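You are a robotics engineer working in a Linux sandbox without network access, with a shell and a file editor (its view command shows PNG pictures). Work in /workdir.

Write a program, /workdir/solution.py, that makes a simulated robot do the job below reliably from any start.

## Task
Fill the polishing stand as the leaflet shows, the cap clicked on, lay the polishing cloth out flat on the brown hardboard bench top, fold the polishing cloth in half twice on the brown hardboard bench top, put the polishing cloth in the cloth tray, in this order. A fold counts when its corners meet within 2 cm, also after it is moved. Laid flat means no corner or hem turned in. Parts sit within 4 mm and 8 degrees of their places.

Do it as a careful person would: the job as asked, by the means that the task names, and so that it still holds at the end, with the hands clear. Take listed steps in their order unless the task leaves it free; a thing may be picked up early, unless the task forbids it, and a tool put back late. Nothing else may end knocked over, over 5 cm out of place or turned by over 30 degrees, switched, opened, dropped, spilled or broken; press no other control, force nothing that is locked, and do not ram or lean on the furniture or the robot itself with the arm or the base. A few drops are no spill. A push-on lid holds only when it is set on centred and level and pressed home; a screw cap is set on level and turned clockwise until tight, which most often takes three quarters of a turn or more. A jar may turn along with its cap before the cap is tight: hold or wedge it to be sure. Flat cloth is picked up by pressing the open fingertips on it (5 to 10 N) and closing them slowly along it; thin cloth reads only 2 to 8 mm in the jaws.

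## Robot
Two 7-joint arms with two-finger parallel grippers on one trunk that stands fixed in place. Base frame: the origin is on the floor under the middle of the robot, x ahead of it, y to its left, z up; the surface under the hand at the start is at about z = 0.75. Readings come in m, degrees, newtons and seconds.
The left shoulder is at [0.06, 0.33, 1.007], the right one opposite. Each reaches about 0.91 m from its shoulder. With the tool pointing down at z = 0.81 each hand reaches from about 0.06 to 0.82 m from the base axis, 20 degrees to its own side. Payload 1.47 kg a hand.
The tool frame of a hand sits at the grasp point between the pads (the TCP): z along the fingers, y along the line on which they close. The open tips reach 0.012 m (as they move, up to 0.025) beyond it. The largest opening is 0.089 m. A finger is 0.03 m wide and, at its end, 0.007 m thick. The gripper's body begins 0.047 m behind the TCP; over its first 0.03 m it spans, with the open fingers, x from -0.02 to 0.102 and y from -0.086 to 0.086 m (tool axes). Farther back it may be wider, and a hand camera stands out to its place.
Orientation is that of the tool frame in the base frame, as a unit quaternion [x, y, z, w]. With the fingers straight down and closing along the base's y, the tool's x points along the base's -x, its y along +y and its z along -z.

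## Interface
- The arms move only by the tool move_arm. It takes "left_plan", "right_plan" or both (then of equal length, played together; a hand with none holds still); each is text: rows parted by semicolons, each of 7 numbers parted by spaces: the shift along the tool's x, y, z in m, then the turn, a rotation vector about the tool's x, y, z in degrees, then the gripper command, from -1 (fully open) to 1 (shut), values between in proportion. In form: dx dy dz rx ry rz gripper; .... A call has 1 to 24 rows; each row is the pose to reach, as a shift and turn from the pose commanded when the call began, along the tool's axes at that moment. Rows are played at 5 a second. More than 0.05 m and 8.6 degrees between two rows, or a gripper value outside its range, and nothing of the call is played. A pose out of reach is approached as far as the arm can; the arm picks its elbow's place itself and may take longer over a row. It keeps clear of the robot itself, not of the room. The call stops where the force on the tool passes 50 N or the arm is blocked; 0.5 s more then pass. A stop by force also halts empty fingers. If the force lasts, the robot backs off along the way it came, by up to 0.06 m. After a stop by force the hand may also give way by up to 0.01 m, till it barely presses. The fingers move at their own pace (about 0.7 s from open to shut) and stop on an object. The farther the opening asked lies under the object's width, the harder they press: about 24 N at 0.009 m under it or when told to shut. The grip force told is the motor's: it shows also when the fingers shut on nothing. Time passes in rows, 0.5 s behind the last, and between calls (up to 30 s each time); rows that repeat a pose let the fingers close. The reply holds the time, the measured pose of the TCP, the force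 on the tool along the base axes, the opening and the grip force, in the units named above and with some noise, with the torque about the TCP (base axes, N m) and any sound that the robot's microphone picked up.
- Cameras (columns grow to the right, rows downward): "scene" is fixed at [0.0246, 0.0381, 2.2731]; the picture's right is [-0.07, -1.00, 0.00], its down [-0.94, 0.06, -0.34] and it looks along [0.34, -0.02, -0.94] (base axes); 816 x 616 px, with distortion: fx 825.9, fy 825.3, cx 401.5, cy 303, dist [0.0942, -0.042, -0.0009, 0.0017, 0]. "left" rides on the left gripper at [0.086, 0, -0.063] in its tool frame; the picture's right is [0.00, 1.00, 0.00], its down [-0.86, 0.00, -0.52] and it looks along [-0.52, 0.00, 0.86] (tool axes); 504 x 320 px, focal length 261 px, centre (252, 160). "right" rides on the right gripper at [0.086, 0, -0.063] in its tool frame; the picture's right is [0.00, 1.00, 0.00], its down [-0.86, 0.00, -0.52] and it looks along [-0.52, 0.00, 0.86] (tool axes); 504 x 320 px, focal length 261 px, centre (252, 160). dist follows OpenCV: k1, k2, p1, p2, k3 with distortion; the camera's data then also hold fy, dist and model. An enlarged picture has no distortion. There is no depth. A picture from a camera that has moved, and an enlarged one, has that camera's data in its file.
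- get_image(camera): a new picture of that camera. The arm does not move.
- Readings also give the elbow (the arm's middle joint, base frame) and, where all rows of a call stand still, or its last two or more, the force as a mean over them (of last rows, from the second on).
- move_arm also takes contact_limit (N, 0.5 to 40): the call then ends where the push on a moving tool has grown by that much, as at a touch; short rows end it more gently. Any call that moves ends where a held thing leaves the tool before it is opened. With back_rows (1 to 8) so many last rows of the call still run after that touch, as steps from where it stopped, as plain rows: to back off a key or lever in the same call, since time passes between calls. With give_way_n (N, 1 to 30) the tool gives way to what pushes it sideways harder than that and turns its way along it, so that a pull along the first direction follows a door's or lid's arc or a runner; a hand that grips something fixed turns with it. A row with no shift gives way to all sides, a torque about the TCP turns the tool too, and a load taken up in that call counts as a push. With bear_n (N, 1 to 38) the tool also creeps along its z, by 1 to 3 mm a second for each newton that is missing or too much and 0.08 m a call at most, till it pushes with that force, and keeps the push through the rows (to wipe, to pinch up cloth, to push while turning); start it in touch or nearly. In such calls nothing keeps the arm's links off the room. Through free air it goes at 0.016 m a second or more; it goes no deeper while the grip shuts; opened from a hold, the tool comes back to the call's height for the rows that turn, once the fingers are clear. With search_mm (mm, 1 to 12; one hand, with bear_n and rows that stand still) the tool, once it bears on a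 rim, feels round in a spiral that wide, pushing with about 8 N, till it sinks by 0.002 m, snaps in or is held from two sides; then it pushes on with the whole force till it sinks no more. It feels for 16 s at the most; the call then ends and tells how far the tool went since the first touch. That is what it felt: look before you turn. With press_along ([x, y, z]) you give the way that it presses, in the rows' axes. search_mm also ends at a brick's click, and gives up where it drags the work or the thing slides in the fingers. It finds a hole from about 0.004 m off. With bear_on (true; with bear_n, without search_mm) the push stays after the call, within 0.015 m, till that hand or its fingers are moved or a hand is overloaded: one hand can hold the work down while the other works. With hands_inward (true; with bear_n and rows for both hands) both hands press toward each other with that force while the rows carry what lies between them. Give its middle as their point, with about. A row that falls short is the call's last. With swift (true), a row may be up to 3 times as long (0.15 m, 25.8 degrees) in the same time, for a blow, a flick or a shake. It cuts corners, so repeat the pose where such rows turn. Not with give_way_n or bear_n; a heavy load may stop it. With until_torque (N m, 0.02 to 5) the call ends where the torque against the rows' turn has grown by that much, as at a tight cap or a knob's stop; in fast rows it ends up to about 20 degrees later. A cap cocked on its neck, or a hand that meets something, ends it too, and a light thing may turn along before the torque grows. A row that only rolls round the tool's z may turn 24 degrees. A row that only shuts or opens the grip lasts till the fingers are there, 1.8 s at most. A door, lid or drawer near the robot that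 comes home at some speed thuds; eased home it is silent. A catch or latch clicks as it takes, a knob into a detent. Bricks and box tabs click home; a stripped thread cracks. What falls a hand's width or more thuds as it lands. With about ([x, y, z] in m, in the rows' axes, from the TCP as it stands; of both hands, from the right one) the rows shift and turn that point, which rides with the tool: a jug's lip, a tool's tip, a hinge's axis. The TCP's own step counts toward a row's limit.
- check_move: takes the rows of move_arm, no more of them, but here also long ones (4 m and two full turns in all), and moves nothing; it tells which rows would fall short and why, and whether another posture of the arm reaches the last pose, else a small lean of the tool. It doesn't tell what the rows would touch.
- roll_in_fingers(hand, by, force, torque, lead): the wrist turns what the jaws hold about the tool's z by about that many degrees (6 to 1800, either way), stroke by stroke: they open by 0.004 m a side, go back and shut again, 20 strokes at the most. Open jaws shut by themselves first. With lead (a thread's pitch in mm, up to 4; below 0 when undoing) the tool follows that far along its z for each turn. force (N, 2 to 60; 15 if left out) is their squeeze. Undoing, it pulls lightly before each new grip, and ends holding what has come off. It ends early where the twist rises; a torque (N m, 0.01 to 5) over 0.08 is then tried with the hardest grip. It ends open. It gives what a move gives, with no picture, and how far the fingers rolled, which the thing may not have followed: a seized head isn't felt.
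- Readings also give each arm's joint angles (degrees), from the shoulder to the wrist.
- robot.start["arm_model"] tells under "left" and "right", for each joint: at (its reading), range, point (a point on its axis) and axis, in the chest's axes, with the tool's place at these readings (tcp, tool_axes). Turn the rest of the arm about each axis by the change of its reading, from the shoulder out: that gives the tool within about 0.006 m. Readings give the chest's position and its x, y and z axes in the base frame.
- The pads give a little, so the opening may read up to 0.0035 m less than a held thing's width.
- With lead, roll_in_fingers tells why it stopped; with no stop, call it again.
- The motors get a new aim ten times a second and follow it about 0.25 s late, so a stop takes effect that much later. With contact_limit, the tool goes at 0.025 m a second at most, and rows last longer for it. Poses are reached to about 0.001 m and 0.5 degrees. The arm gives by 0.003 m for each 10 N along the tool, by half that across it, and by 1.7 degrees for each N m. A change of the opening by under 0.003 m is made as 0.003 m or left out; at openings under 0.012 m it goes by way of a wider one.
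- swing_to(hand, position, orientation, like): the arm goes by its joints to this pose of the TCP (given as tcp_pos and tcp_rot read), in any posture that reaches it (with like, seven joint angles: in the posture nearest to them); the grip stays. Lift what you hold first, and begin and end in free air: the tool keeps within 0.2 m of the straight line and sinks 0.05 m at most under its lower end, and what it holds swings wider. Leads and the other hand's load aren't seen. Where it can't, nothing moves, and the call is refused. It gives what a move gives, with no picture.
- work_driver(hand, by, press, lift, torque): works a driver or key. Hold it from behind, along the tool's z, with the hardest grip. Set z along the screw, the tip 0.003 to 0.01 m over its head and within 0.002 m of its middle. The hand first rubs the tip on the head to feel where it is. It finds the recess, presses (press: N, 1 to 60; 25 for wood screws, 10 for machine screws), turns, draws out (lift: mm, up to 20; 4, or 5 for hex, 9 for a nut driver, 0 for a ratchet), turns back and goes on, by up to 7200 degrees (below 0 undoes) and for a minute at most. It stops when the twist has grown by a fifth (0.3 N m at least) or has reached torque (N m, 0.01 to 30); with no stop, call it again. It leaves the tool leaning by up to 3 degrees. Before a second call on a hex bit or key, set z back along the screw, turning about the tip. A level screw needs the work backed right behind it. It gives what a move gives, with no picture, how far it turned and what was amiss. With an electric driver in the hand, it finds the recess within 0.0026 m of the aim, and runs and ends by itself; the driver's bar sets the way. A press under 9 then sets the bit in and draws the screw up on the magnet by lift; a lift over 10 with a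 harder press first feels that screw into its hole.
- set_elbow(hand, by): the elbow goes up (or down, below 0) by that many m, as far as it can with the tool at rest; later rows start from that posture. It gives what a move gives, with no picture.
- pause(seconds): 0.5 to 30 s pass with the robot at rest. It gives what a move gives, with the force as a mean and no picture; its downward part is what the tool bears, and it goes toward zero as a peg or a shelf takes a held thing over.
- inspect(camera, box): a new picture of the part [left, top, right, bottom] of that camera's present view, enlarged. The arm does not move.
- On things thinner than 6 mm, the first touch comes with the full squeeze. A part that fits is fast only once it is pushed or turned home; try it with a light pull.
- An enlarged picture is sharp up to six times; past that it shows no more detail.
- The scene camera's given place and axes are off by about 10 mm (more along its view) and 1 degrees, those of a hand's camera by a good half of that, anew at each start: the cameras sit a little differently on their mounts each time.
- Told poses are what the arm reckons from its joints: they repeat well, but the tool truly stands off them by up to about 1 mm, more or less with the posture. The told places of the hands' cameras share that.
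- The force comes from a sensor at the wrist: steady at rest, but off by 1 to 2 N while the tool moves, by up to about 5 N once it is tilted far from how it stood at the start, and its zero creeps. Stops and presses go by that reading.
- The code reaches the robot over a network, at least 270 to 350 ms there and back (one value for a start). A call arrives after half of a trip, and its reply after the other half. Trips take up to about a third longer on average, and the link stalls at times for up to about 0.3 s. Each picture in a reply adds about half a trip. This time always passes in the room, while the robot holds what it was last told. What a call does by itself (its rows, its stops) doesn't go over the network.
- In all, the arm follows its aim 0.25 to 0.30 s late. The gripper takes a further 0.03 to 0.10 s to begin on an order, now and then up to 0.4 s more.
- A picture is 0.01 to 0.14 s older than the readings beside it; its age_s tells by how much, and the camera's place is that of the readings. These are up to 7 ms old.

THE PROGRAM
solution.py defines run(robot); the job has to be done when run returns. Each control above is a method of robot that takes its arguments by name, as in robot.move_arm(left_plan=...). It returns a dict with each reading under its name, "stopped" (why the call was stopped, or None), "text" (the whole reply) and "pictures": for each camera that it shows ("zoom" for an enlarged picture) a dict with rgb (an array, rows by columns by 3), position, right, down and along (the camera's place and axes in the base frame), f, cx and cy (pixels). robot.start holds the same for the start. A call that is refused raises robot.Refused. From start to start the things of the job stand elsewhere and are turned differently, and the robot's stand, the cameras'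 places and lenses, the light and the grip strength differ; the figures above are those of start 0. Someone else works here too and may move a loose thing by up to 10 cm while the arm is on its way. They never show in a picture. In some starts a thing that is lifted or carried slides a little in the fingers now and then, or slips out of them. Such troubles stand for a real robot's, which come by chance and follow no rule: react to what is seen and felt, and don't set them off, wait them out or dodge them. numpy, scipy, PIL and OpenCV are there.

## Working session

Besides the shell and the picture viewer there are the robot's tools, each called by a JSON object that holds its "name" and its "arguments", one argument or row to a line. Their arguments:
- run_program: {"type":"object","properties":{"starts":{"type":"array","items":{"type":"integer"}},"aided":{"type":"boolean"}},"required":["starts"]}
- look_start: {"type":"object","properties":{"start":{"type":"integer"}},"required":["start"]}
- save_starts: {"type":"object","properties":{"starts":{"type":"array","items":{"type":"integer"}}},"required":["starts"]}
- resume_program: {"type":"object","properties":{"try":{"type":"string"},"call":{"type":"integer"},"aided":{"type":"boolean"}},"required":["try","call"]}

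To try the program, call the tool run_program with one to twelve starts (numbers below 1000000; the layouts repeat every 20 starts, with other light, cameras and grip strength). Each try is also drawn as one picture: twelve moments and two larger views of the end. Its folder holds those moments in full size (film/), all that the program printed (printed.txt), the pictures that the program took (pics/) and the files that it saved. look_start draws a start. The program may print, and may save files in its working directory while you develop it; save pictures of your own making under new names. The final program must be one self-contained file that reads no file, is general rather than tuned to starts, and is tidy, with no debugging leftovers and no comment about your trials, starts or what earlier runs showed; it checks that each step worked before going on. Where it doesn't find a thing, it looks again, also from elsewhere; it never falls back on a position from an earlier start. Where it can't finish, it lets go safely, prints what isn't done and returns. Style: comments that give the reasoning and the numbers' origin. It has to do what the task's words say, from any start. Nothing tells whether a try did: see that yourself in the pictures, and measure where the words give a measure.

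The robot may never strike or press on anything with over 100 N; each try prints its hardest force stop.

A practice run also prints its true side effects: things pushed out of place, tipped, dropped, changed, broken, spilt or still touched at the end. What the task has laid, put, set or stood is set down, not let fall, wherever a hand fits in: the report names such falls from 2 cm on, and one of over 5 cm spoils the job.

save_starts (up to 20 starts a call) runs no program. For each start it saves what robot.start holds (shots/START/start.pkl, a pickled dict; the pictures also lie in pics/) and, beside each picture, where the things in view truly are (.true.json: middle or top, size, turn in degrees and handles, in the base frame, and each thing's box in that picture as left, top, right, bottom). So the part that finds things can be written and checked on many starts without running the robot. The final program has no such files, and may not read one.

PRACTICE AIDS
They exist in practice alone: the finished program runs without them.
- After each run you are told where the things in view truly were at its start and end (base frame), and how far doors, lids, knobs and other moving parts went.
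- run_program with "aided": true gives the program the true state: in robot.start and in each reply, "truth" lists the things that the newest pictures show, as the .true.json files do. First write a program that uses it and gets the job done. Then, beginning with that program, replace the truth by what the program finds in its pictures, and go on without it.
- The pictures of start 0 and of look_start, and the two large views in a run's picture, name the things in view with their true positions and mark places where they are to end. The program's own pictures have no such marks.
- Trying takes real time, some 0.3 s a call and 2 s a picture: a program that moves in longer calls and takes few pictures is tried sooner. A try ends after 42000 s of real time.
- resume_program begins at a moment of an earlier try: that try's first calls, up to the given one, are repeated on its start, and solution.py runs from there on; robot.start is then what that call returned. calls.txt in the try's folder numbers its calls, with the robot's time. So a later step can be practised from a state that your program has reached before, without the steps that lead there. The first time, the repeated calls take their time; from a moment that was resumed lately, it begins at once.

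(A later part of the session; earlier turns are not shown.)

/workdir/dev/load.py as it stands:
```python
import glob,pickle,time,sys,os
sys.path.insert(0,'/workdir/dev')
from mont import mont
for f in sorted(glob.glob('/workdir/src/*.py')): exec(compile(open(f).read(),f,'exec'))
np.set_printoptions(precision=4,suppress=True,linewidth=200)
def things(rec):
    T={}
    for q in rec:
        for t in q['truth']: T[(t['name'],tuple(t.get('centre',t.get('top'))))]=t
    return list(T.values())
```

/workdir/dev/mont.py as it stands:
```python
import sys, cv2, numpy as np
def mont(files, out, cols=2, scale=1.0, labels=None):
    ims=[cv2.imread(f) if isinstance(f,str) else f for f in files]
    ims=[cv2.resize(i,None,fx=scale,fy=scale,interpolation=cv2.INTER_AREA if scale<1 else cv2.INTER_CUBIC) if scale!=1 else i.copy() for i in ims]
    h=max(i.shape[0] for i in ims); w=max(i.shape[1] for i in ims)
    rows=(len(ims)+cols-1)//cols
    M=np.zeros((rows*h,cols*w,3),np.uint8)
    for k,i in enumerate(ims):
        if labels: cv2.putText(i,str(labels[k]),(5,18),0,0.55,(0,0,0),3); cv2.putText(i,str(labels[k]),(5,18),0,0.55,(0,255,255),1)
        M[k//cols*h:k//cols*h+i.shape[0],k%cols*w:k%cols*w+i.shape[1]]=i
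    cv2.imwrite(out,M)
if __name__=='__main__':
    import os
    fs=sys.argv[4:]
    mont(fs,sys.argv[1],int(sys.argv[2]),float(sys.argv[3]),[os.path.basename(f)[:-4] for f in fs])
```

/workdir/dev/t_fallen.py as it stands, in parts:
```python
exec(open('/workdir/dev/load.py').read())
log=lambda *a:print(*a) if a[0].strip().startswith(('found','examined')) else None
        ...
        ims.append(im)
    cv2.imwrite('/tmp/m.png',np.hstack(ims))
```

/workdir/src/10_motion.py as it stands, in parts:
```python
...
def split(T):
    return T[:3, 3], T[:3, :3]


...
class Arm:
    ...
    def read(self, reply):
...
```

{"name": "run_program", "arguments": {
  "starts": [12,13,14,15,16,17,18,19,3,6,7,8],
  "aided": true
}}

```text
start 12: the program ran to its end; ended at 1385 s after 559 calls; force stops 0; side effects: none; picture: runs/039_start12/film.png
truly, at the start (base frame, m): compound bar middle [0.347, 0.571, 0.78], turned -26.0 degrees; compound bar middle [0.557, 0.21, 0.78], turned 146.0 degrees; compound bar middle [0.43, 0.653, 0.78], turned 96.0 degrees; compound bar middle [0.45, 0.315, 0.78], turned -106.0 degrees; felt wheel middle [0.394, 0.27, 0.76], turned -135.0 degrees; felt wheel middle [0.292, 0.574, 0.76], turned -66.0 degrees; felt wheel middle [0.539, 0.631, 0.76], turned 145.0 degrees; felt wheel middle [0.337, 0.423, 0.76], turned -63.0 degrees; alloy polish middle [0.452, 0.498, 0.795], turned -24.0 degrees; polish cap middle [0.324, 0.229, 0.758], turned 74.0 degrees; polishing cloth middle [0.477, 0.126, 0.769], its own corners [[0.566, 0.188, 0.763], [0.559, 0.083, 0.751], [0.518, 0.031, 0.751], [0.308, 0.136, 0.753]], 32% lying open; brown hardboard bench top top [0.65, 0.11, 0.75], turned -90.0 degrees; polish tray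 top [0.52, -0.229, 0.754], turned -94.0 degrees; polishing stand middle [0.585, 0.445, 0.769], turned -90.0 degrees; cloth tray middle [0.52, -0.229, 0.765], turned -94.0 degrees
truly, at the end (base frame, m): compound bar middle [0.617, 0.532, 0.788], turned -93.0 degrees; compound bar middle [0.614, 0.489, 0.788], turned 176.0 degrees; compound bar middle [0.611, 0.447, 0.788], turned 177.0 degrees; compound bar middle [0.609, 0.405, 0.788], turned -3.0 degrees; felt wheel middle [0.55, 0.527, 0.768], turned -130.0 degrees; felt wheel middle [0.544, 0.419, 0.768], turned -76.0 degrees; felt wheel middle [0.546, 0.472, 0.768], turned 119.0 degrees; felt wheel middle [0.541, 0.365, 0.768], turned 3.0 degrees; alloy polish middle [0.604, 0.356, 0.803], turned 11.0 degrees; polish cap middle [0.604, 0.356, 0.844], turned 71.0 degrees; polishing cloth middle [0.402, 0.111, 0.754], its own corners [[0.483, -0.057, 0.751], [0.474, 0.255, 0.759], [0.454, 0.281, 0.751], [0.482, -0.018, 0.754]], 50% lying open; brown hardboard bench top top [0.65, 0.11, 0.75], turned -90.0 degrees; polish tray top [0.52, -0.229, 0.754], turned -94.0 degrees; polishing stand middle [0.579, 0.443, 0.769], turned -93.0 degrees; cloth tray middle [0.52, -0.229, 0.765], turned -94.0 degrees

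start 13: the program ran to its end; ended at 1607 s after 675 calls; force stops 0; side effects: none; picture: runs/039_start13/film.png
truly, at the start (base frame, m): compound bar middle [0.438, 0.307, 0.78], turned -90.0 degrees; compound bar middle [0.347, 0.317, 0.78], turned 100.0 degrees; compound bar middle [0.322, 0.478, 0.78], turned 45.0 degrees; compound bar middle [0.292, 0.403, 0.78], turned -77.0 degrees; felt wheel middle [0.413, 0.559, 0.76], turned -140.0 degrees; felt wheel middle [0.359, 0.641, 0.76], turned 60.0 degrees; felt wheel middle [0.368, 0.38, 0.76], turned 15.0 degrees; felt wheel middle [0.281, 0.314, 0.76], turned 156.0 degrees; alloy polish middle [0.41, 0.486, 0.795], turned -91.0 degrees; polish cap middle [0.366, 0.22, 0.758], turned -41.0 degrees; polishing cloth middle [0.433, 0.028, 0.766], its own corners [[0.536, 0.059, 0.751], [0.513, -0.034, 0.751], [0.443, -0.087, 0.751], [0.288, 0.041, 0.751]], 34% lying open; brown hardboard bench top top [0.6, 0.06, 0.75], turned -90.0 degrees; polish tray top [0.465, -0.278, 0.754], turned -63.0 degrees; polishing stand middle [0.535, 0.395, 0.769], turned -90.0 degrees; cloth tray middle [0.465, -0.278, 0.765], turned -63.0 degrees
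truly, at the end (base frame, m): compound bar middle [0.568, 0.484, 0.788], turned -89.0 degrees; compound bar middle [0.568, 0.443, 0.788], turned -179.0 degrees; compound bar middle [0.569, 0.399, 0.788], turned 91.0 degrees; compound bar middle [0.569, 0.358, 0.788], turned 1.0 degrees; felt wheel middle [0.502, 0.366, 0.768], turned -138.0 degrees; felt wheel middle [0.501, 0.42, 0.768], turned 8.0 degrees; felt wheel middle [0.502, 0.313, 0.768], turned -87.0 degrees; felt wheel middle [0.501, 0.474, 0.768], turned 173.0 degrees; alloy polish middle [0.567, 0.308, 0.803], turned -170.0 degrees; polish cap middle [0.567, 0.308, 0.844], turned -74.0 degrees; polishing cloth middle [0.39, 0.08, 0.754], its own corners [[0.563, -0.048, 0.751], [0.499, 0.253, 0.76], [0.313, 0.164, 0.771], [0.271, -0.07, 0.764]], 83% lying open; brown hardboard bench top top [0.6, 0.06, 0.75], turned -90.0 degrees; polish tray top [0.465, -0.278, 0.754], turned -63.0 degrees; polishing stand middle [0.536, 0.394, 0.769], turned -90.0 degrees; cloth tray middle [0.465, -0.278, 0.765], turned -63.0 degrees

start 14: the program ran to its end; ended at 1462 s after 608 calls; force stops 0; side effects: none; picture: runs/039_start14/film.png
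truly, at the start (base frame, m): compound bar middle [0.483, 0.456, 0.78], turned 9.0 degrees; compound bar middle [0.408, 0.452, 0.78], turned 157.0 degrees; compound bar middle [0.314, 0.564, 0.78], turned -60.0 degrees; compound bar middle [0.482, 0.386, 0.78], turned -170.0 degrees; felt wheel middle [0.572, 0.161, 0.76], turned -57.0 degrees; felt wheel middle [0.342, 0.12, 0.76], turned -87.0 degrees; felt wheel middle [0.34, 0.391, 0.76], turned -102.0 degrees; felt wheel middle [0.429, 0.249, 0.76], turned 16.0 degrees; alloy polish middle [0.432, 0.349, 0.795], turned -85.0 degrees; polish cap middle [0.439, 0.187, 0.758], turned -88.0 degrees; polishing cloth middle [0.52, 0.007, 0.768], its own corners [[0.615, 0.067, 0.751], [0.624, -0.048, 0.751], [0.53, -0.136, 0.751], [0.375, 0.064, 0.751]], 39% lying open; brown hardboard bench top top [0.65, 0.01, 0.75], turned -90.0 degrees; polish tray top [0.59, -0.394, 0.754], turned -63.0 degrees; polishing stand middle [0.585, 0.345, 0.769], turned -90.0 degrees
truly, at the end (base frame, m): compound bar middle [0.617, 0.437, 0.788], turned 0.0 degrees; compound bar middle [0.616, 0.394, 0.788], turned -90.0 degrees; compound bar middle [0.616, 0.354, 0.788], turned 0.0 degrees; compound bar middle [0.615, 0.31, 0.788], turned 90.0 degrees; felt wheel middle [0.549, 0.32, 0.768], turned -48.0 degrees; felt wheel middle [0.55, 0.374, 0.768], turned -168.0 degrees; felt wheel middle [0.549, 0.266, 0.768], turned -78.0 degrees; felt wheel middle [0.55, 0.429, 0.768], turned 68.0 degrees; alloy polish middle [0.613, 0.261, 0.803], turned -22.0 degrees; polish cap middle [0.613, 0.261, 0.844], turned -150.0 degrees; polishing cloth middle [0.534, 0.002, 0.753], its own corners [[0.361, -0.134, 0.751], [0.425, 0.146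, 0.769], [0.684, 0.148, 0.751], [0.664, -0.161, 0.759]], 92% lying open; brown hardboard bench top top [0.65, 0.01, 0.75], turned -90.0 degrees; polish tray top [0.59, -0.394, 0.754], turned -63.0 degrees; cloth tray middle [0.59, -0.394, 0.765], turned -63.0 degrees; polishing stand middle [0.584, 0.347, 0.769], turned -90.0 degrees

start 15: the program ran to its end; ended at 1392 s after 585 calls; force stops 0; side effects: none; picture: runs/039_start15/film.png
truly, at the start (base frame, m): compound bar middle [0.279, 0.45, 0.78], turned -176.0 degrees; compound bar middle [0.435, 0.383, 0.78], turned 17.0 degrees; compound bar middle [0.313, 0.347, 0.78], turned -71.0 degrees; compound bar middle [0.426, 0.254, 0.78], turned -132.0 degrees; felt wheel middle [0.504, 0.512, 0.76], turned 179.0 degrees; felt wheel middle [0.558, 0.113, 0.76], turned -154.0 degrees; felt wheel middle [0.317, 0.272, 0.76], turned -82.0 degrees; felt wheel middle [0.37, 0.379, 0.76], turned -164.0 degrees; alloy polish middle [0.31, 0.12, 0.795], turned 35.0 degrees; polish cap middle [0.44, 0.565, 0.758], turned -136.0 degrees; polishing cloth middle [0.486, -0.035, 0.77], its own corners [[0.562, 0.034, 0.751], [0.602, -0.061, 0.751], [0.501, -0.171, 0.771], [0.363, 0.015, 0.751]], 36% lying open; brown hardboard bench top top [0.6, 0.01, 0.75], turned -90.0 degrees; polish tray top [0.538, -0.281, 0.754], turned -70.0 degrees; polishing stand middle [0.535, 0.345, 0.769], turned -90.0 degrees; leaflet middle [0.763, 0.248, 0.883], turned -88.0 degrees; cloth tray middle [0.538, -0.281, 0.765], turned -70.0 degrees
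truly, at the end (base frame, m): compound bar middle [0.567, 0.439, 0.788], turned 180.0 degrees; compound bar middle [0.567, 0.396, 0.788], turned 90.0 degrees; compound bar middle [0.567, 0.355, 0.788], turned 0.0 degrees; compound bar middle [0.566, 0.313, 0.788], turned 180.0 degrees; felt wheel middle [0.5, 0.376, 0.768], turned 167.0 degrees; felt wheel middle [0.5, 0.267, 0.768], turned -128.0 degrees; felt wheel middle [0.5, 0.43, 0.768], turned -56.0 degrees; felt wheel middle [0.5, 0.321, 0.768], turned -132.0 degrees; alloy polish middle [0.564, 0.263, 0.803], turned 20.0 degrees; polish cap middle [0.564, 0.263, 0.844], turned -172.0 degrees; polishing cloth middle [0.386, 0.056, 0.754], its own corners [[0.493, 0.22, 0.751], [0.51, -0.093, 0.758], [0.397, -0.093, 0.757], [0.379, 0.211, 0.753]], 63% lying open; brown hardboard bench top top [0.6, 0.01, 0.75], turned -90.0 degrees; polish tray top [0.538, -0.282, 0.754], turned -70.0 degrees; polishing stand middle [0.535, 0.348, 0.769], turned -90.0 degrees; cloth tray middle [0.538, -0.282, 0.765], turned -70.0 degrees

start 16: the program ran to its end; ended at 1344 s after 578 calls; force stops 0; side effects: none; picture: runs/039_start16/film.png
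truly, at the start (base frame, m): compound bar middle [0.287, 0.412, 0.78], turned -179.0 degrees; compound bar middle [0.412, 0.471, 0.78], turned 129.0 degrees; compound bar middle [0.386, 0.231, 0.78], turned 140.0 degrees; compound bar middle [0.311, 0.5, 0.78], turned -69.0 degrees; felt wheel middle [0.466, 0.653, 0.76], turned 145.0 degrees; felt wheel middle [0.344, 0.404, 0.76], turned 27.0 degrees; felt wheel middle [0.42, 0.322, 0.76], turned 64.0 degrees; felt wheel middle [0.332, 0.656, 0.76], turned 108.0 degrees; alloy polish middle [0.426, 0.394, 0.795], turned -75.0 degrees; polish cap middle [0.27, 0.665, 0.758], turned -103.0 degrees; polishing cloth middle [0.484, 0.128, 0.768], its own corners [[0.564, 0.2, 0.751], [0.577, 0.057, 0.751], [0.53, 0.036, 0.753], [0.334, 0.179, 0.751]], 35% lying open; brown hardboard bench top top [0.6, 0.16, 0.75], turned -90.0 degrees; polish tray top [0.396, -0.139, 0.754], turned -82.0 degrees; polishing stand middle [0.535, 0.495, 0.769], turned -90.0 degrees; cloth tray middle [0.396, -0.139, 0.765], turned -82.0 degrees
truly, at the end (base frame, m): compound bar middle [0.567, 0.586, 0.788], turned 180.0 degrees; compound bar middle [0.565, 0.545, 0.788], turned 180.0 degrees; compound bar middle [0.565, 0.501, 0.788], turned -90.0 degrees; compound bar middle [0.565, 0.461, 0.788], turned 0.0 degrees; felt wheel middle [0.499, 0.578, 0.768], turned 111.0 degrees; felt wheel middle [0.499, 0.469, 0.768], turned -51.0 degrees; felt wheel middle [0.5, 0.416, 0.768], turned 175.0 degrees; felt wheel middle [0.5, 0.524, 0.768], turned 64.0 degrees; alloy polish middle [0.564, 0.41, 0.803], turned -31.0 degrees; polish cap middle [0.564, 0.41, 0.844], turned 149.0 degrees; polishing cloth middle [0.403, -0.13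, 0.762], its own corners [[0.315, -0.075, 0.768], [0.353, -0.102, 0.761], [0.366, -0.04, 0.774], [0.321, -0.037, 0.755]], 31% lying open; brown hardboard bench top top [0.6, 0.16, 0.75], turned -90.0 degrees; polish tray top [0.396, -0.139, 0.754], turned -82.0 degrees; polishing stand middle [0.534, 0.496, 0.769], turned -90.0 degrees; cloth tray middle [0.396, -0.139, 0.765], turned -82.0 degrees

start 17: the program ran to its end; ended at 1500 s after 572 calls; force stops 0; side effects: none; picture: runs/039_start17/film.png
truly, at the start (base frame, m): compound bar middle [0.586, 0.358, 0.78], turned -7.0 degrees; compound bar middle [0.41, 0.544, 0.78], turned 149.0 degrees; compound bar middle [0.568, 0.488, 0.78], turned 112.0 degrees; compound bar middle [0.531, 0.309, 0.78], turned -156.0 degrees; felt wheel middle [0.439, 0.435, 0.76], turned 137.0 degrees; felt wheel middle [0.614, 0.226, 0.76], turned -83.0 degrees; felt wheel middle [0.403, 0.179, 0.76], turned 118.0 degrees; felt wheel middle [0.518, 0.185, 0.76], turned 65.0 degrees; alloy polish middle [0.508, 0.408, 0.795], turned -85.0 degrees; polish cap middle [0.561, 0.595, 0.758], turned -78.0 degrees; polishing cloth middle [0.585, 0.097, 0.772], its own corners [[0.683, 0.113, 0.751], [0.63, 0.017, 0.751], [0.592, 0.004, 0.751], [0.459, 0.14, 0.751]], 28% lying open; brown hardboard bench top top [0.75, 0.06, 0.75], turned -90.0 degrees; polish tray top [0.706, -0.192, 0.754], turned -96.0 degrees; polishing stand middle [0.685, 0.395, 0.769], turned -90.0 degrees
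truly, at the end (base frame, m): compound bar middle [0.72, 0.481, 0.788], turned -1.0 degrees; compound bar middle [0.72, 0.44, 0.788], turned 179.0 degrees; compound bar middle [0.719, 0.397, 0.788], turned 179.0 degrees; compound bar middle [0.718, 0.356, 0.788], turned -91.0 degrees; felt wheel middle [0.65, 0.312, 0.768], turned 71.0 degrees; felt wheel middle [0.652, 0.366, 0.768], turned -25.0 degrees; felt wheel middle [0.653, 0.421, 0.768], turned 125.0 degrees; felt wheel middle [0.655, 0.474, 0.768], turned 66.0 degrees; alloy polish middle [0.715, 0.306, 0.803], turned -157.0 degrees; polish cap middle [0.715, 0.306, 0.844], turned -104.0 degrees; polishing cloth middle [0.532, 0.076, 0.757], its own corners [[0.63, 0.076, 0.761], [0.411, 0.253, 0.767], [0.474, 0.013, 0.751], [0.648, -0.049, 0.751]], 67% lying open; brown hardboard bench top top [0.75, 0.06, 0.75], turned -90.0 degrees; polish tray top [0.706, -0.192, 0.754], turned -96.0 degrees

start 18: the program ran to its end; ended at 1645 s after 669 calls; force stops 0; side effects: none; picture: runs/039_start18/film.png
truly, at the start (base frame, m): compound bar middle [0.443, 0.394, 0.78], turned 17.0 degrees; compound bar middle [0.586, 0.325, 0.78], turned -77.0 degrees; compound bar middle [0.474, 0.611, 0.78], turned -174.0 degrees; compound bar middle [0.512, 0.411, 0.78], turned 166.0 degrees; felt wheel middle [0.442, 0.526, 0.76], turned 58.0 degrees; felt wheel middle [0.499, 0.347, 0.76], turned 169.0 degrees; felt wheel middle [0.424, 0.323, 0.76], turned -26.0 degrees; felt wheel middle [0.603, 0.251, 0.76], turned 153.0 degrees; alloy polish middle [0.66, 0.639, 0.795], turned -6.0 degrees; polish cap middle [0.41, 0.228, 0.758], turned 149.0 degrees; polishing cloth middle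 [0.672, 0.131, 0.772], its own corners [[0.751, 0.197, 0.751], [0.739, 0.067, 0.751], [0.703, 0.014, 0.751], [0.519, 0.185, 0.751]], 34% lying open; brown hardboard bench top top [0.75, 0.11, 0.75], turned -90.0 degrees; polish tray top [0.574, -0.254, 0.754], turned -95.0 degrees; polishing stand middle [0.685, 0.445, 0.769], turned -90.0 degrees; cloth tray middle [0.574, -0.254, 0.765], turned -95.0 degrees
truly, at the end (base frame, m): compound bar middle [0.717, 0.532, 0.788], turned 91.0 degrees; compound bar middle [0.718, 0.49, 0.788], turned 0.0 degrees; compound bar middle [0.717, 0.448, 0.788], turned -90.0 degrees; compound bar middle [0.716, 0.406, 0.788], turned -90.0 degrees; felt wheel middle [0.651, 0.415, 0.768], turned 75.0 degrees; felt wheel middle [0.65, 0.47, 0.768], turned 172.0 degrees; felt wheel middle [0.651, 0.524, 0.768], turned -13.0 degrees; felt wheel middle [0.65, 0.361, 0.768], turned 118.0 degrees; alloy polish middle [0.714, 0.356, 0.803], turned 20.0 degrees; polish cap middle [0.714, 0.356, 0.844], turned 149.0 degrees; polishing cloth middle [0.632, 0.101, 0.758], its own corners [[0.74, -0.06, 0.752], [0.572, 0.06, 0.759], [0.676, 0.233, 0.756], [0.693, 0.229, 0.773]], 51% lying open; brown hardboard bench top top [0.75, 0.11, 0.75], turned -90.0 degrees; polish tray top [0.574, -0.254, 0.754], turned -95.0 degrees; cloth tray middle [0.574, -0.254, 0.765], turned -95.0 degrees; polishing stand middle [0.685, 0.443, 0.769], turned -90.0 degrees

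start 19: the program ran to its end; ended at 1432 s after 596 calls; force stops 0; side effects: none; picture: runs/039_start19/film.png
truly, at the start (base frame, m): compound bar middle [0.55, 0.543, 0.78], turned -8.0 degrees; compound bar middle [0.305, 0.213, 0.78], turned 46.0 degrees; compound bar middle [0.398, 0.193, 0.78], turned 40.0 degrees; compound bar middle [0.274, 0.264, 0.78], turned 65.0 degrees; felt wheel middle [0.405, 0.256, 0.76], turned 162.0 degrees; felt wheel middle [0.378, 0.542, 0.76], turned -130.0 degrees; felt wheel middle [0.274, 0.461, 0.76], turned 86.0 degrees; felt wheel middle [0.408, 0.353, 0.76], turned -154.0 degrees; alloy polish middle [0.343, 0.454, 0.795], turned -44.0 degrees; polish cap middle [0.323, 0.337, 0.758], turned -80.0 degrees; polishing cloth middle [0.443, 0.037, 0.77], its own corners [[0.526, 0.095, 0.751], [0.534, -0.018, 0.751], [0.471, -0.085, 0.751], [0.29, 0.097, 0.751]], 39% lying open; brown hardboard bench top top [0.6, 0.06, 0.75], turned -90.0 degrees; polish tray top [0.471, -0.352, 0.754], turned -75.0 degrees; polishing stand middle [0.535, 0.395, 0.769], turned -90.0 degrees; cloth tray middle [0.471, -0.352, 0.765], turned -75.0 degrees
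truly, at the end (base frame, m): compound bar middle [0.566, 0.484, 0.788], turned -90.0 degrees; compound bar middle [0.568, 0.442, 0.788], turned -179.0 degrees; compound bar middle [0.567, 0.4, 0.788], turned -180.0 degrees; compound bar middle [0.568, 0.36, 0.788], turned -180.0 degrees; felt wheel middle [0.501, 0.475, 0.768], turned -173.0 degrees; felt wheel middle [0.501, 0.422, 0.768], turned -168.0 degrees; felt wheel middle [0.501, 0.313, 0.768], turned 2.0 degrees; felt wheel middle [0.501, 0.368, 0.768], turned -116.0 degrees; alloy polish middle [0.566, 0.309, 0.803], turned -123.0 degrees; polish cap middle [0.566, 0.309, 0.844], turned -61.0 degrees; polishing cloth middle [0.486, 0.009, 0.752], its own corners [[0.65, -0.132, 0.757], [0.348, -0.16, 0.751], [0.316, 0.151, 0.751], [0.61, 0.16, 0.754]], 95% lying open; brown hardboard bench top top [0.6, 0.06, 0.75], turned -90.0 degrees; polish tray top [0.471, -0.352, 0.754], turned -75.0 degrees; cloth tray middle [0.471, -0.352, 0.765], turned -75.0 degrees; polishing stand middle [0.535, 0.395, 0.769], turned -90.0 degrees

start 3: the program ran to its end; ended at 1762 s after 644 calls; force stops 0; side effects: none; picture: runs/039_start3/film.png
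truly, at the start (base frame, m): compound bar middle [0.377, 0.318, 0.78], turned 40.0 degrees; compound bar middle [0.371, 0.194, 0.78], turned -43.0 degrees; compound bar middle [0.505, 0.621, 0.78], turned 14.0 degrees; compound bar middle [0.426, 0.42, 0.78], turned 31.0 degrees; felt wheel middle [0.303, 0.637, 0.76], turned 72.0 degrees; felt wheel middle [0.313, 0.381, 0.76], turned 169.0 degrees; felt wheel middle [0.434, 0.57, 0.76], turned 46.0 degrees; felt wheel middle [0.439, 0.23, 0.76], turned 81.0 degrees; alloy polish middle [0.341, 0.562, 0.795], turned -25.0 degrees; polish cap middle [0.402, 0.478, 0.758], turned -77.0 degrees; polishing cloth middle [0.417, 0.137, 0.771], its own corners [[0.5, 0.193, 0.751], [0.469, 0.068, 0.751], [0.414, 0.043, 0.751], [0.296, 0.131, 0.764]], 25% lying open; brown hardboard bench top top [0.6, 0.11, 0.75], turned -90.0 degrees; polish tray top [0.542, -0.213, 0.754], turned -96.0 degrees; polishing stand middle [0.535, 0.445, 0.769], turned -90.0 degrees; cloth tray middle [0.542, -0.213, 0.765], turned -96.0 degrees; leaflet middle [0.741, 0.493, 0.883], turned -94.0 degrees
truly, at the end (base frame, m): compound bar middle [0.569, 0.536, 0.788], turned 0.0 degrees; compound bar middle [0.568, 0.489, 0.788], turned 91.0 degrees; compound bar middle [0.567, 0.453, 0.788], turned 90.0 degrees; compound bar middle [0.561, 0.411, 0.788], turned 90.0 degrees; felt wheel middle [0.502, 0.365, 0.768], turned 51.0 degrees; felt wheel middle [0.499, 0.48, 0.764], turned 163.0 degrees; felt wheel middle [0.501, 0.527, 0.76], turned 58.0 degrees; felt wheel middle [0.497, 0.42, 0.765], turned 67.0 degrees; alloy polish middle [0.502, 0.69, 0.795], turned -26.0 degrees; polish cap middle [0.402, 0.478, 0.758], turned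 -77.0 degrees; polishing cloth middle [0.403, 0.12, 0.753], its own corners [[0.286, 0.263, 0.751], [0.559, 0.267, 0.753], [0.552, 0.035, 0.751], [0.263, -0.034, 0.751]], 88% lying open; brown hardboard bench top top [0.6, 0.11, 0.75], turned -90.0 degrees; polish tray top [0.542, -0.213, 0.754], turned -96.0 degrees; polishing stand middle [0.572, 0.445, 0.769], turned -99.0 degrees; cloth tray middle [0.542, -0.213, 0.765], turned -96.0 degrees; leaflet middle [0.742, 0.493, 0.883], turned -94.0 degrees

start 6: the program ran to its end; ended at 1512 s after 570 calls; force stops 0; side effects: none; picture: runs/039_start6/film.png
truly, at the start (base frame, m): compound bar middle [0.348, 0.623, 0.78], turned -122.0 degrees; compound bar middle [0.427, 0.589, 0.78], turned 112.0 degrees; compound bar middle [0.408, 0.483, 0.78], turned 10.0 degrees; compound bar middle [0.413, 0.437, 0.78], turned 6.0 degrees; felt wheel middle [0.525, 0.611, 0.76], turned -13.0 degrees; felt wheel middle [0.499, 0.686, 0.76], turned 5.0 degrees; felt wheel middle [0.485, 0.492, 0.76], turned -177.0 degrees; felt wheel middle [0.451, 0.374, 0.76], turned -154.0 degrees; alloy polish middle [0.36, 0.356, 0.795], turned 46.0 degrees; polish cap middle [0.656, 0.755, 0.758], turned 175.0 degrees; polishing cloth middle [0.516, 0.191, 0.768], its own corners [[0.612, 0.216, 0.756], [0.615, 0.12, 0.751], [0.533, 0.084, 0.751], [0.367, 0.232, 0.751]], 34% lying open; brown hardboard bench top top [0.7, 0.21, 0.75], turned -90.0 degrees; polish tray top [0.621, -0.076, 0.754], turned -86.0 degrees; cloth tray middle [0.621, -0.076, 0.765], turned -86.0 degrees; polishing stand middle [0.635, 0.545, 0.769], turned -90.0 degrees
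truly, at the end (base frame, m): compound bar middle [0.668, 0.636, 0.788], turned 179.0 degrees; compound bar middle [0.669, 0.595, 0.788], turned 180.0 degrees; compound bar middle [0.668, 0.552, 0.788], turned -1.0 degrees; compound bar middle [0.667, 0.51, 0.788], turned 89.0 degrees; felt wheel middle [0.6, 0.466, 0.768], turned 68.0 degrees; felt wheel middle [0.602, 0.629, 0.768], turned -2.0 degrees; felt wheel middle [0.601, 0.52, 0.768], turned 151.0 degrees; felt wheel middle [0.601, 0.574, 0.768], turned -165.0 degrees; alloy polish middle [0.665, 0.462, 0.803], turned 103.0 degrees; polish cap middle [0.665, 0.462, 0.844], turned 125.0 degrees; polishing cloth middle [0.503, 0.22, 0.753], its own corners [[0.353, 0.337, 0.751], [0.347, 0.078, 0.751], [0.652, 0.069, 0.753], [0.66, 0.367, 0.751]], 94% lying open; brown hardboard bench top top [0.7, 0.21, 0.75], turned -90.0 degrees; polish tray top [0.621, -0.076, 0.754], turned -86.0 degrees; polishing stand middle [0.635, 0.547, 0.769], turned -91.0 degrees

start 7: the program ran to its end; ended at 1766 s after 700 calls; force stops 0; side effects: none; picture: runs/039_start7/film.png
truly, at the start (base frame, m): compound bar middle [0.485, 0.385, 0.78], turned -56.0 degrees; compound bar middle [0.446, 0.717, 0.78], turned -19.0 degrees; compound bar middle [0.314, 0.28, 0.78], turned 150.0 degrees; compound bar middle [0.436, 0.546, 0.78], turned -9.0 degrees; felt wheel middle [0.314, 0.473, 0.76], turned 2.0 degrees; felt wheel middle [0.307, 0.703, 0.76], turned -1.0 degrees; felt wheel middle [0.537, 0.319, 0.76], turned -156.0 degrees; alloy polish middle [0.368, 0.538, 0.795], turned -138.0 degrees; polish cap middle [0.404, 0.625, 0.758], turned 141.0 degrees; polishing cloth middle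 [0.467, 0.185, 0.768], its own corners [[0.57, 0.223, 0.757], [0.56, 0.111, 0.751], [0.467, 0.08, 0.751], [0.322, 0.223, 0.751]], 32% lying open; brown hardboard bench top top [0.6, 0.21, 0.75], turned -90.0 degrees; polish tray top [0.414, -0.181, 0.754], turned -70.0 degrees; polishing stand middle [0.535, 0.545, 0.769], turned -90.0 degrees; leaflet middle [0.735, 0.508, 0.883], turned -89.0 degrees; cloth tray middle [0.414, -0.181, 0.765], turned -70.0 degrees
truly, at the end (base frame, m): compound bar middle [0.566, 0.627, 0.788], turned -2.0 degrees; compound bar middle [0.564, 0.586, 0.788], turned -2.0 degrees; compound bar middle [0.563, 0.544, 0.788], turned -92.0 degrees; compound bar middle [0.561, 0.501, 0.788], turned 88.0 degrees; felt wheel middle [0.493, 0.459, 0.768], turned 172.0 degrees; felt wheel middle [0.499, 0.622, 0.768], turned -84.0 degrees; felt wheel middle [0.497, 0.567, 0.768], turned -50.0 degrees; felt wheel middle [0.495, 0.513, 0.768], turned -96.0 degrees; alloy polish middle [0.557, 0.452, 0.803], turned -68.0 degrees; polish cap middle [0.557, 0.452, 0.844], turned 113.0 degrees; polishing cloth middle [0.483, 0.21, 0.753], its own corners [[0.563, 0.302, 0.751], [0.36, 0.389, 0.752], [0.309, 0.082, 0.751], [0.62, 0.036, 0.751]], 92% lying open; brown hardboard bench top top [0.6, 0.21, 0.75], turned -90.0 degrees; polish tray top [0.414, -0.181, 0.754], turned -70.0 degrees; polishing stand middle [0.531, 0.539, 0.769], turned -92.0 degrees; cloth tray middle [0.414, -0.181, 0.765], turned -70.0 degrees; leaflet middle [0.735, 0.508, 0.883], turned -89.0 degrees

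start 8: the program ran to its end; ended at 1340 s after 498 calls; force stops 0; side effects: none; picture: runs/039_start8/film.png
truly, at the start (base frame, m): compound bar middle [0.407, 0.577, 0.78], turned -81.0 degrees; compound bar middle [0.487, 0.552, 0.78], turned 59.0 degrees; compound bar middle [0.435, 0.62, 0.78], turned 92.0 degrees; compound bar middle [0.397, 0.401, 0.78], turned -20.0 degrees; felt wheel middle [0.393, 0.299, 0.76], turned -91.0 degrees; felt wheel middle [0.611, 0.309, 0.76], turned 108.0 degrees; felt wheel middle [0.53, 0.635, 0.76], turned -146.0 degrees; felt wheel middle [0.496, 0.415, 0.76], turned 5.0 degrees; alloy polish middle [0.521, 0.774, 0.795], turned 166.0 degrees; polish cap middle [0.497, 0.486, 0.758], turned -84.0 degrees; polishing cloth middle [0.531, 0.24, 0.773], its own corners [[0.626, 0.276, 0.751], [0.586, 0.175, 0.751], [0.517, 0.133, 0.751], [0.406, 0.276, 0.751]], 29% lying open; brown hardboard bench top top [0.7, 0.21, 0.75], turned -90.0 degrees; polish tray top [0.46, -0.071, 0.754], turned -92.0 degrees; cloth tray middle [0.46, -0.071, 0.765], turned -92.0 degrees; polishing stand middle [0.635, 0.545, 0.769], turned -90.0 degrees
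truly, at the end (base frame, m): compound bar middle [0.667, 0.637, 0.788], turned -90.0 degrees; compound bar middle [0.666, 0.594, 0.788], turned 90.0 degrees; compound bar middle [0.667, 0.552, 0.788], turned 180.0 degrees; compound bar middle [0.667, 0.509, 0.788], turned 90.0 degrees; felt wheel middle [0.6, 0.519, 0.768], turned -153.0 degrees; felt wheel middle [0.599, 0.466, 0.768], turned -167.0 degrees; felt wheel middle [0.6, 0.573, 0.768], turned -171.0 degrees; felt wheel middle [0.601, 0.628, 0.768], turned 22.0 degrees; alloy polish middle [0.664, 0.459, 0.803], turned -173.0 degrees; polish cap middle [0.664, 0.459, 0.844], turned -88.0 degrees; polishing cloth middle [0.535, 0.226, 0.752], its own corners [[0.674, 0.059, 0.751], [0.692, 0.367, 0.764], [0.398, 0.39, 0.757], [0.371, 0.092, 0.751]], 97% lying open; brown hardboard bench top top [0.7, 0.21, 0.75], turned -90.0 degrees; polish tray top [0.46, -0.071, 0.754], turned -92.0 degrees; polishing stand middle [0.634, 0.546, 0.769], turned -90.0 degrees
```

```bash
cd /workdir; for n in 12 13 14 15 16 17 18 19 3 6 7 8; do echo "== $n: $(grep -c SURVEY runs/039_start$n/log.txt) surveys; $(grep FILLED runs/039_start$n/log.txt); $(grep -E '^(solution\.)?(Late|Trouble|[A-Za-z.]*Error|[a-z_.]*(Late|Trouble))' runs/039_start$n/log.txt | tr '\n' ' '); $(tail -1 runs/039_start$n/log.txt)"; grep "^LOOK" runs/039_start$n/log.txt | awk '{printf "%s:%s ", substr($2,1,4), $7} END{print ""}'; grep GAPS runs/039_start$n/log.txt; done
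```

```text
== 12: 1 surveys; FILLED t=527 r=27; ; end 1 1384.7 cpu 144 real 111
heap:0.368 spre:0.746 spre:1.010 pull:1.024 fold:0.456 agai:0.456 spre:0.569 spre:0.329 spre:0.440 spre:0.463 spre:0.920 pull:0.925 pull:0.926 comb:0.925 pull:0.942 pull:0.949 comb:1.010 fold:0.529 agai:0.530 spre:0.496 spre:0.458 spre:0.522 spre:0.507 
  GAPS fold half False quarter False [ 38.  43. 311. 314. 314. 316.]
  GAPS fold half False quarter False [ 10.  37. 305. 309. 317. 323.]
== 13: 1 surveys; FILLED t=527 r=27; ; end 1 1606.8 cpu 127 real 115
heap:0.311 rece:0.419 spre:0.604 gath:0.271 spre:0.609 spre:0.594 rece:0.725 spre:0.822 comb:0.946 comb:0.988 comb:0.983 comb:0.960 comb:0.945 comb:0.947 pull:1.022 fold:0.484 swiv:0.459 agai:0.458 agai:0.458 spre:0.948 comb:0.974 comb:0.976 comb:1.010 comb:0.982 comb:1.006 comb:1.007 comb:0.927 comb:0.886 spre:0.982 comb:0.986 comb:0.995 comb:0.996 comb:0.999 comb:0.979 comb:0.957 comb:0.982 comb:0.983 spre:0.503 
  GAPS fold half True quarter False [ 10.  34. 308. 310. 310. 313.]
  GAPS swivel half False quarter False [  7.  43. 297. 298. 305. 305.]
== 14: 1 surveys; FILLED t=476 r=21; ; end 1 1462.3 cpu 123 real 117
heap:0.372 spre:0.779 spre:0.899 comb:0.889 pull:0.908 comb:0.888 comb:0.847 pull:0.927 pull:0.924 comb:0.994 fold:0.462 agai:0.461 spre:0.526 spre:0.558 spre:0.582 spre:0.485 spre:0.448 rece:0.474 spre:0.505 spre:0.949 comb:0.906 comb:0.966 pull:0.983 pull:0.992 fold:0.454 agai:0.455 spre:0.530 spre:0.474 spre:0.519 
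  GAPS fold half False quarter False [ 48. 114. 234. 236. 290. 305.]
  GAPS fold half False quarter False [ 12.  27. 293. 299. 307. 312.]
== 15: 0 surveys; FILLED t=398 r=18; ; end 1 1391.4 cpu 93 real 116
heap:0.352 spre:0.561 spre:0.671 spre:0.656 spre:1.016 pull:1.020 fold:0.554 swiv:0.538 fold:0.291 agai:0.290 gath:0.244 gath:0.274 spre:0.427 spre:0.459 spre:0.523 rece:0.535 spre:0.605 spre:0.980 pull:1.003 pull:1.004 fold:0.442 agai:0.442 spre:0.941 comb:0.961 comb:1.005 pull:1.019 fold:0.463 agai:0.463 
  GAPS fold half True quarter False [ 27.  30. 309. 312. 313. 314.]
  GAPS swivel half True quarter False [ 27.  32. 313. 315. 315. 315.]
  GAPS fold half False quarter False [12. 29. 33. 37. 37. 41.]
  GAPS fold half False quarter False [ 16.  64. 305. 307. 310. 311.]
  GAPS fold half False quarter False [  5.  18. 309. 312. 314. 317.]
== 16: 1 surveys; FILLED t=477 r=22; ; end 3 1344.2 cpu 145 real 98
heap:0.287 spre:0.633 spre:0.355 spre:0.310 spre:0.430 spre:0.451 rece:0.447 spre:0.575 spre:0.927 pull:0.939 pull:0.962 pull:0.955 comb:0.964 pull:0.969 comb:0.978 pull:0.982 pull:0.990 spre:1.011 fold:0.499 swiv:0.492 fold:0.243 swiv:0.249 
  GAPS fold half True quarter False [  5.  30. 313. 314. 316. 318.]
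  GAPS swivel half True quarter False [  5.  27. 308. 311. 312. 314.]
  GAPS fold half False quarter True [22. 30. 34. 43. 48. 52.]
  GAPS swivel half False quarter True [15. 19. 31. 39. 43. 47.]
== 17: 3 surveys; FILLED t=674 r=31; ; end 1 1500.0 cpu 182 real 111
heap:0.230 spre:0.374 spre:0.549 spre:0.787 comb:0.930 comb:0.901 pull:0.948 pull:0.977 comb:0.908 comb:0.945 comb:0.978 comb:0.923 spre:1.007 pull:1.026 fold:0.465 agai:0.464 spre:0.569 spre:0.513 spre:0.638 spre:0.602 
  GAPS fold half False quarter False [  6.  13. 307. 309. 313. 315.]
== 18: 1 surveys; FILLED t=482 r=20; ; end 1 1644.3 cpu 147 real 115
heap:0.319 spre:0.691 spre:0.786 comb:0.884 comb:0.879 comb:0.974 comb:0.952 pull:1.011 fold:0.456 agai:0.456 spre:0.508 spre:0.957 comb:0.967 comb:0.932 comb:0.965 comb:0.978 comb:0.965 comb:0.921 comb:0.878 comb:0.846 spre:1.012 comb:1.001 comb:1.006 comb:1.003 comb:0.910 comb:0.967 comb:0.976 comb:0.866 comb:0.895 spre:1.015 comb:1.001 comb:0.941 comb:0.991 pull:1.006 pull:1.009 fold:0.527 agai:0.528 spre:0.504 
  GAPS fold half False quarter False [  6.   9. 304. 305. 312. 313.]
  GAPS fold half False quarter False [ 22.  30. 307. 307. 311. 313.]
== 19: 3 surveys; FILLED t=632 r=31; ; end 1 1432.1 cpu 139 real 114
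heap:0.241 spre:0.425 spre:0.985 pull:1.007 pull:1.014 fold:0.465 agai:0.466 spre:0.577 spre:0.473 spre:0.859 pull:0.929 pull:0.968 comb:0.969 pull:0.996 fold:0.464 agai:0.465 spre:0.558 spre:0.521 spre:0.580 spre:0.378 spre:0.600 rece:0.681 
  GAPS fold half False quarter False [  9.  23. 300. 305. 308. 313.]
  GAPS fold half False quarter False [ 28.  43. 290. 293. 305. 312.]
== 3: 5 surveys;     job.fill_stand(); log('FILLED t=%.0f r=%.0f'%(rig.reply['clock'],(time.time()-T0)/60)); ; end 1 1761.5 cpu 267 real 111
heap:0.222 spre:0.390 spre:0.457 spre:0.526 spre:0.546 spre:0.538 rece:0.565 spre:0.448 spre:0.452 spre:0.800 comb:0.869 
== 6: 5 surveys; FILLED t=830 r=37; ; end 1 1512.0 cpu 227 real 111
heap:0.238 gath:0.187 spre:0.356 spre:0.403 spre:0.343 spre:0.321 spre:0.367 rece:0.362 spre:0.512 spre:0.429 spre:0.538 spre:0.576 spre:0.548 rece:0.561 spre:0.936 
== 7: 3 surveys; FILLED t=904 r=41; ; end 1 1765.4 cpu 228 real 117
heap:0.269 spre:0.239 spre:0.632 spre:0.670 spre:0.921 pull:0.943 pull:0.939 comb:0.924 pull:0.966 pull:0.999 pull:0.999 comb:0.974 pull:0.976 spre:0.983 comb:0.934 pull:0.973 pull:0.975 comb:0.943 pull:0.952 pull:0.968 pull:0.968 comb:1.020 fold:0.462 agai:0.462 spre:0.575 spre:0.567 spre:0.669 
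  GAPS fold half False quarter False [ 19.  40. 294. 303. 304. 311.]
== 8: 1 surveys; FILLED t=483 r=24; ; end 1 1340.2 cpu 198 real 112
heap:0.208 gath:0.263 spre:0.375 spre:0.439 spre:0.468 spre:0.636 gath:0.279 spre:0.393 spre:0.386 spre:0.362 spre:0.374 spre:0.308 rece:0.300 spre:0.762 spre:1.001 comb:0.987 comb:0.989 comb:0.772 spre:0.939 
```

```bash
cd /workdir && python3 - <<'E'
exec(open('/workdir/dev/load.py').read())
ims=[]
for n in (12,13,14,15,16,17,18,19,7):
    for f in sorted(glob.glob('runs/039_start%d/top_*_fold.png'%n)):
        im=cv2.imread(f)[40:-40,40:-40]; im=np.ascontiguousarray(im); cv2.putText(im,'%d/%s'%(n,f.split('top_')[1][:2]),(5,22),0,0.8,(255,255,255),2); ims.append(cv2.resize(im,(330,330),interpolation=cv2.INTER_AREA))
ims+= [np.zeros_like(ims[0])]*(-len(ims)%6)
cv2.imwrite('/tmp/m.png',np.vstack([np.hstack(ims[i:i+6]) for i in range(0,len(ims),6)]))
E
for n in 12 15 17 19; do echo == $n; grep -A9 "  fold angle" runs/039_start$n/log.txt | grep -v "differs\|GAPS\|^--" | cut -c1-190 | head -16; done
```

```text
== 12
  fold angle 8 to 0 start 0.190 [-81.4164  98.8897] [0. 0.] [0.5547 0.2495] [ 0.5953 -0.0261]
   landed l h 1.3 F 8 r h 0.8 F 7
   pinch l w 2.9 r w 3.2
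   lifted 0.0029 0.0023
   taut at 285 pull 2.1 w 2.9 2.3
   laid 0.0029 0.0023
LOOK fold t=753 n=313 r=44 area 0.456 sides 321 138 317 142 diag 347 349 box 143 321 wav 3 whole True flat False flaws 1.1 0.7 1.1 0.9
  TRUE open 0.47 top 11 sides 43 314 38 311 diag 314 316 at [[24, 156, 1], [67, 159, 3], [70, -155, 3], [32, -155, 1]]
  fold angle 0 to 0 start 0.190 [-88.1226  90.0172] [0. 0.] [0.4761 0.2686] [ 0.4778 -0.0072]
   landed l h 1.1 F 9 r h 1.3 F 8
   pinch l w 2.9 r w 2.9
   lifted 0.0029 0.0029
   taut at 283 pull 1.2 w 2.9 2.9
   laid 0.0029 0.0029
LOOK fold t=1135 n=471 r=80 area 0.529 sides 322 156 309 175 diag 359 353 box 174 327 wav 12 whole True flat False flaws 0.3 1.4 1.0 1.6
  TRUE open 0.54 top 20 sides 309 37 317 10 diag 323 305 at [[77, -160, 1], [87, 149, 1], [52, 162, 3], [68, -155, 3]]
== 15
  fold angle 4 to 0 start 0.190 [-85.4162  94.6142] [0. 0.] [0.4174 0.1893] [ 0.4377 -0.0886]
   landed l h 1.7 F 11 r h 1.9 F 9
   pinch l w 2.4 r w 2.4
   lifted 0.0024 0.0024
   taut at 284 pull 1.7 w 2.4 2.4
   laid 0.0024 0.0024
LOOK fold t=665 n=292 r=42 area 0.554 sides 325 168 307 170 diag 359 357 box 171 325 wav 5 whole True flat False flaws 1.4 1.3 1.3 1.2
  TRUE open 0.53 top 20 sides 314 27 309 30 diag 312 313 at [[52, 155, 6], [55, -159, 2], [82, -156, 1], [82, 153, 1]]
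  fold angle -2 to 0 start 0.190 [89.0944 89.1954] [-24.  12.] [0.479  0.1167] [ 0.4737 -0.0144]
   landed l h 7.4 F 9 r h 5.1 F 8
   pinch l w 2.4 r w 4.9
   lifted 0.0024 0.0049
   taut at 138 pull 0.7 w 2.4 4.9
   laid 0.0024 0.0049
LOOK fold t=736 n=322 r=46 area 0.291 sides 179 145 160 152 diag 222 228 box 181 182 wav 26 whole True flat False flaws 1.2 1.0 1.7 1.2 2.0
  TRUE open 0.3 top 24 sides 12 37 29 41 diag 37 33 at [[54, 47, 1], [65, 46, 6], [62, 83, 1], [88, 70, 3]]
== 17
  fold angle -6 to 0 start 0.190 [-95.5561  84.3417] [0. 0.] [0.5773 0.2359] [ 0.5481 -0.0408]
   landed l h 1.6 F 7 r h 1.9 F 8
   pinch l w 2.3 r w 2.8
   lifted 0.0023 0.0028
   taut at 283 pull 1.8 w 2.3 2.8
   laid 0.0023 0.0028
LOOK fold t=1182 n=468 r=72 area 0.465 sides 321 138 310 145 diag 347 345 box 147 325 wav 6 whole True flat False flaws 1.6 1.4 1.4 1.0
  TRUE open 0.47 top 24 sides 309 6 313 13 diag 315 307 at [[57, 156, 1], [68, -153, 1], [66, -159, 1], [70, 154, 1]]
== 19
  fold angle 1 to 0 start 0.190 [-89.9194  91.0043] [0. 0.] [0.5008 0.1508] [ 0.5072 -0.1241]
   landed l h 1.5 F 8 r h 1.5 F 8
   pinch l w 2.4 r w 2.9
   lifted 0.0024 0.0029
   taut at 282 pull 1.2 w 2.4 2.9
   laid 0.0024 0.0029
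LOOK fold t=837 n=361 r=47 area 0.465 sides 313 140 305 143 diag 331 347 box 148 321 wav 8 whole True flat False flaws 1.1 1.3 0.8 1.1
  TRUE open 0.47 top 27 sides 300 9 313 23 diag 308 305 at [[63, 149, 22], [67, -150, 4], [64, -158, 1], [69, 155, 1]]
  fold angle -4 to 0 start 0.190 [-92.2396  86.1183] [0. 0.] [0.4644 0.1498] [ 0.4448 -0.1206]
   landed l h 1.3 F 8 r h 1.4 F 7
   pinch l w 2.9 r w 2.9
   lifted 0.0029 0.0029
   taut at 279 pull 0.4 w 2.9 2.9
   laid 0.0029 0.0029
LOOK fold t=1104 n=473 r=71 area 0.464 sides 290 139 313 162 diag 334 339 box 160 321 wav 23 whole True flat False flaws 1.5 2.6 1.3 1.1
  TRUE open 0.46 top 20 sides 28 290 43 312 diag 305 293 at [[68, -153, 3], [88, -133, 1], [22, 149, 1], [64, 159, 2]]
```

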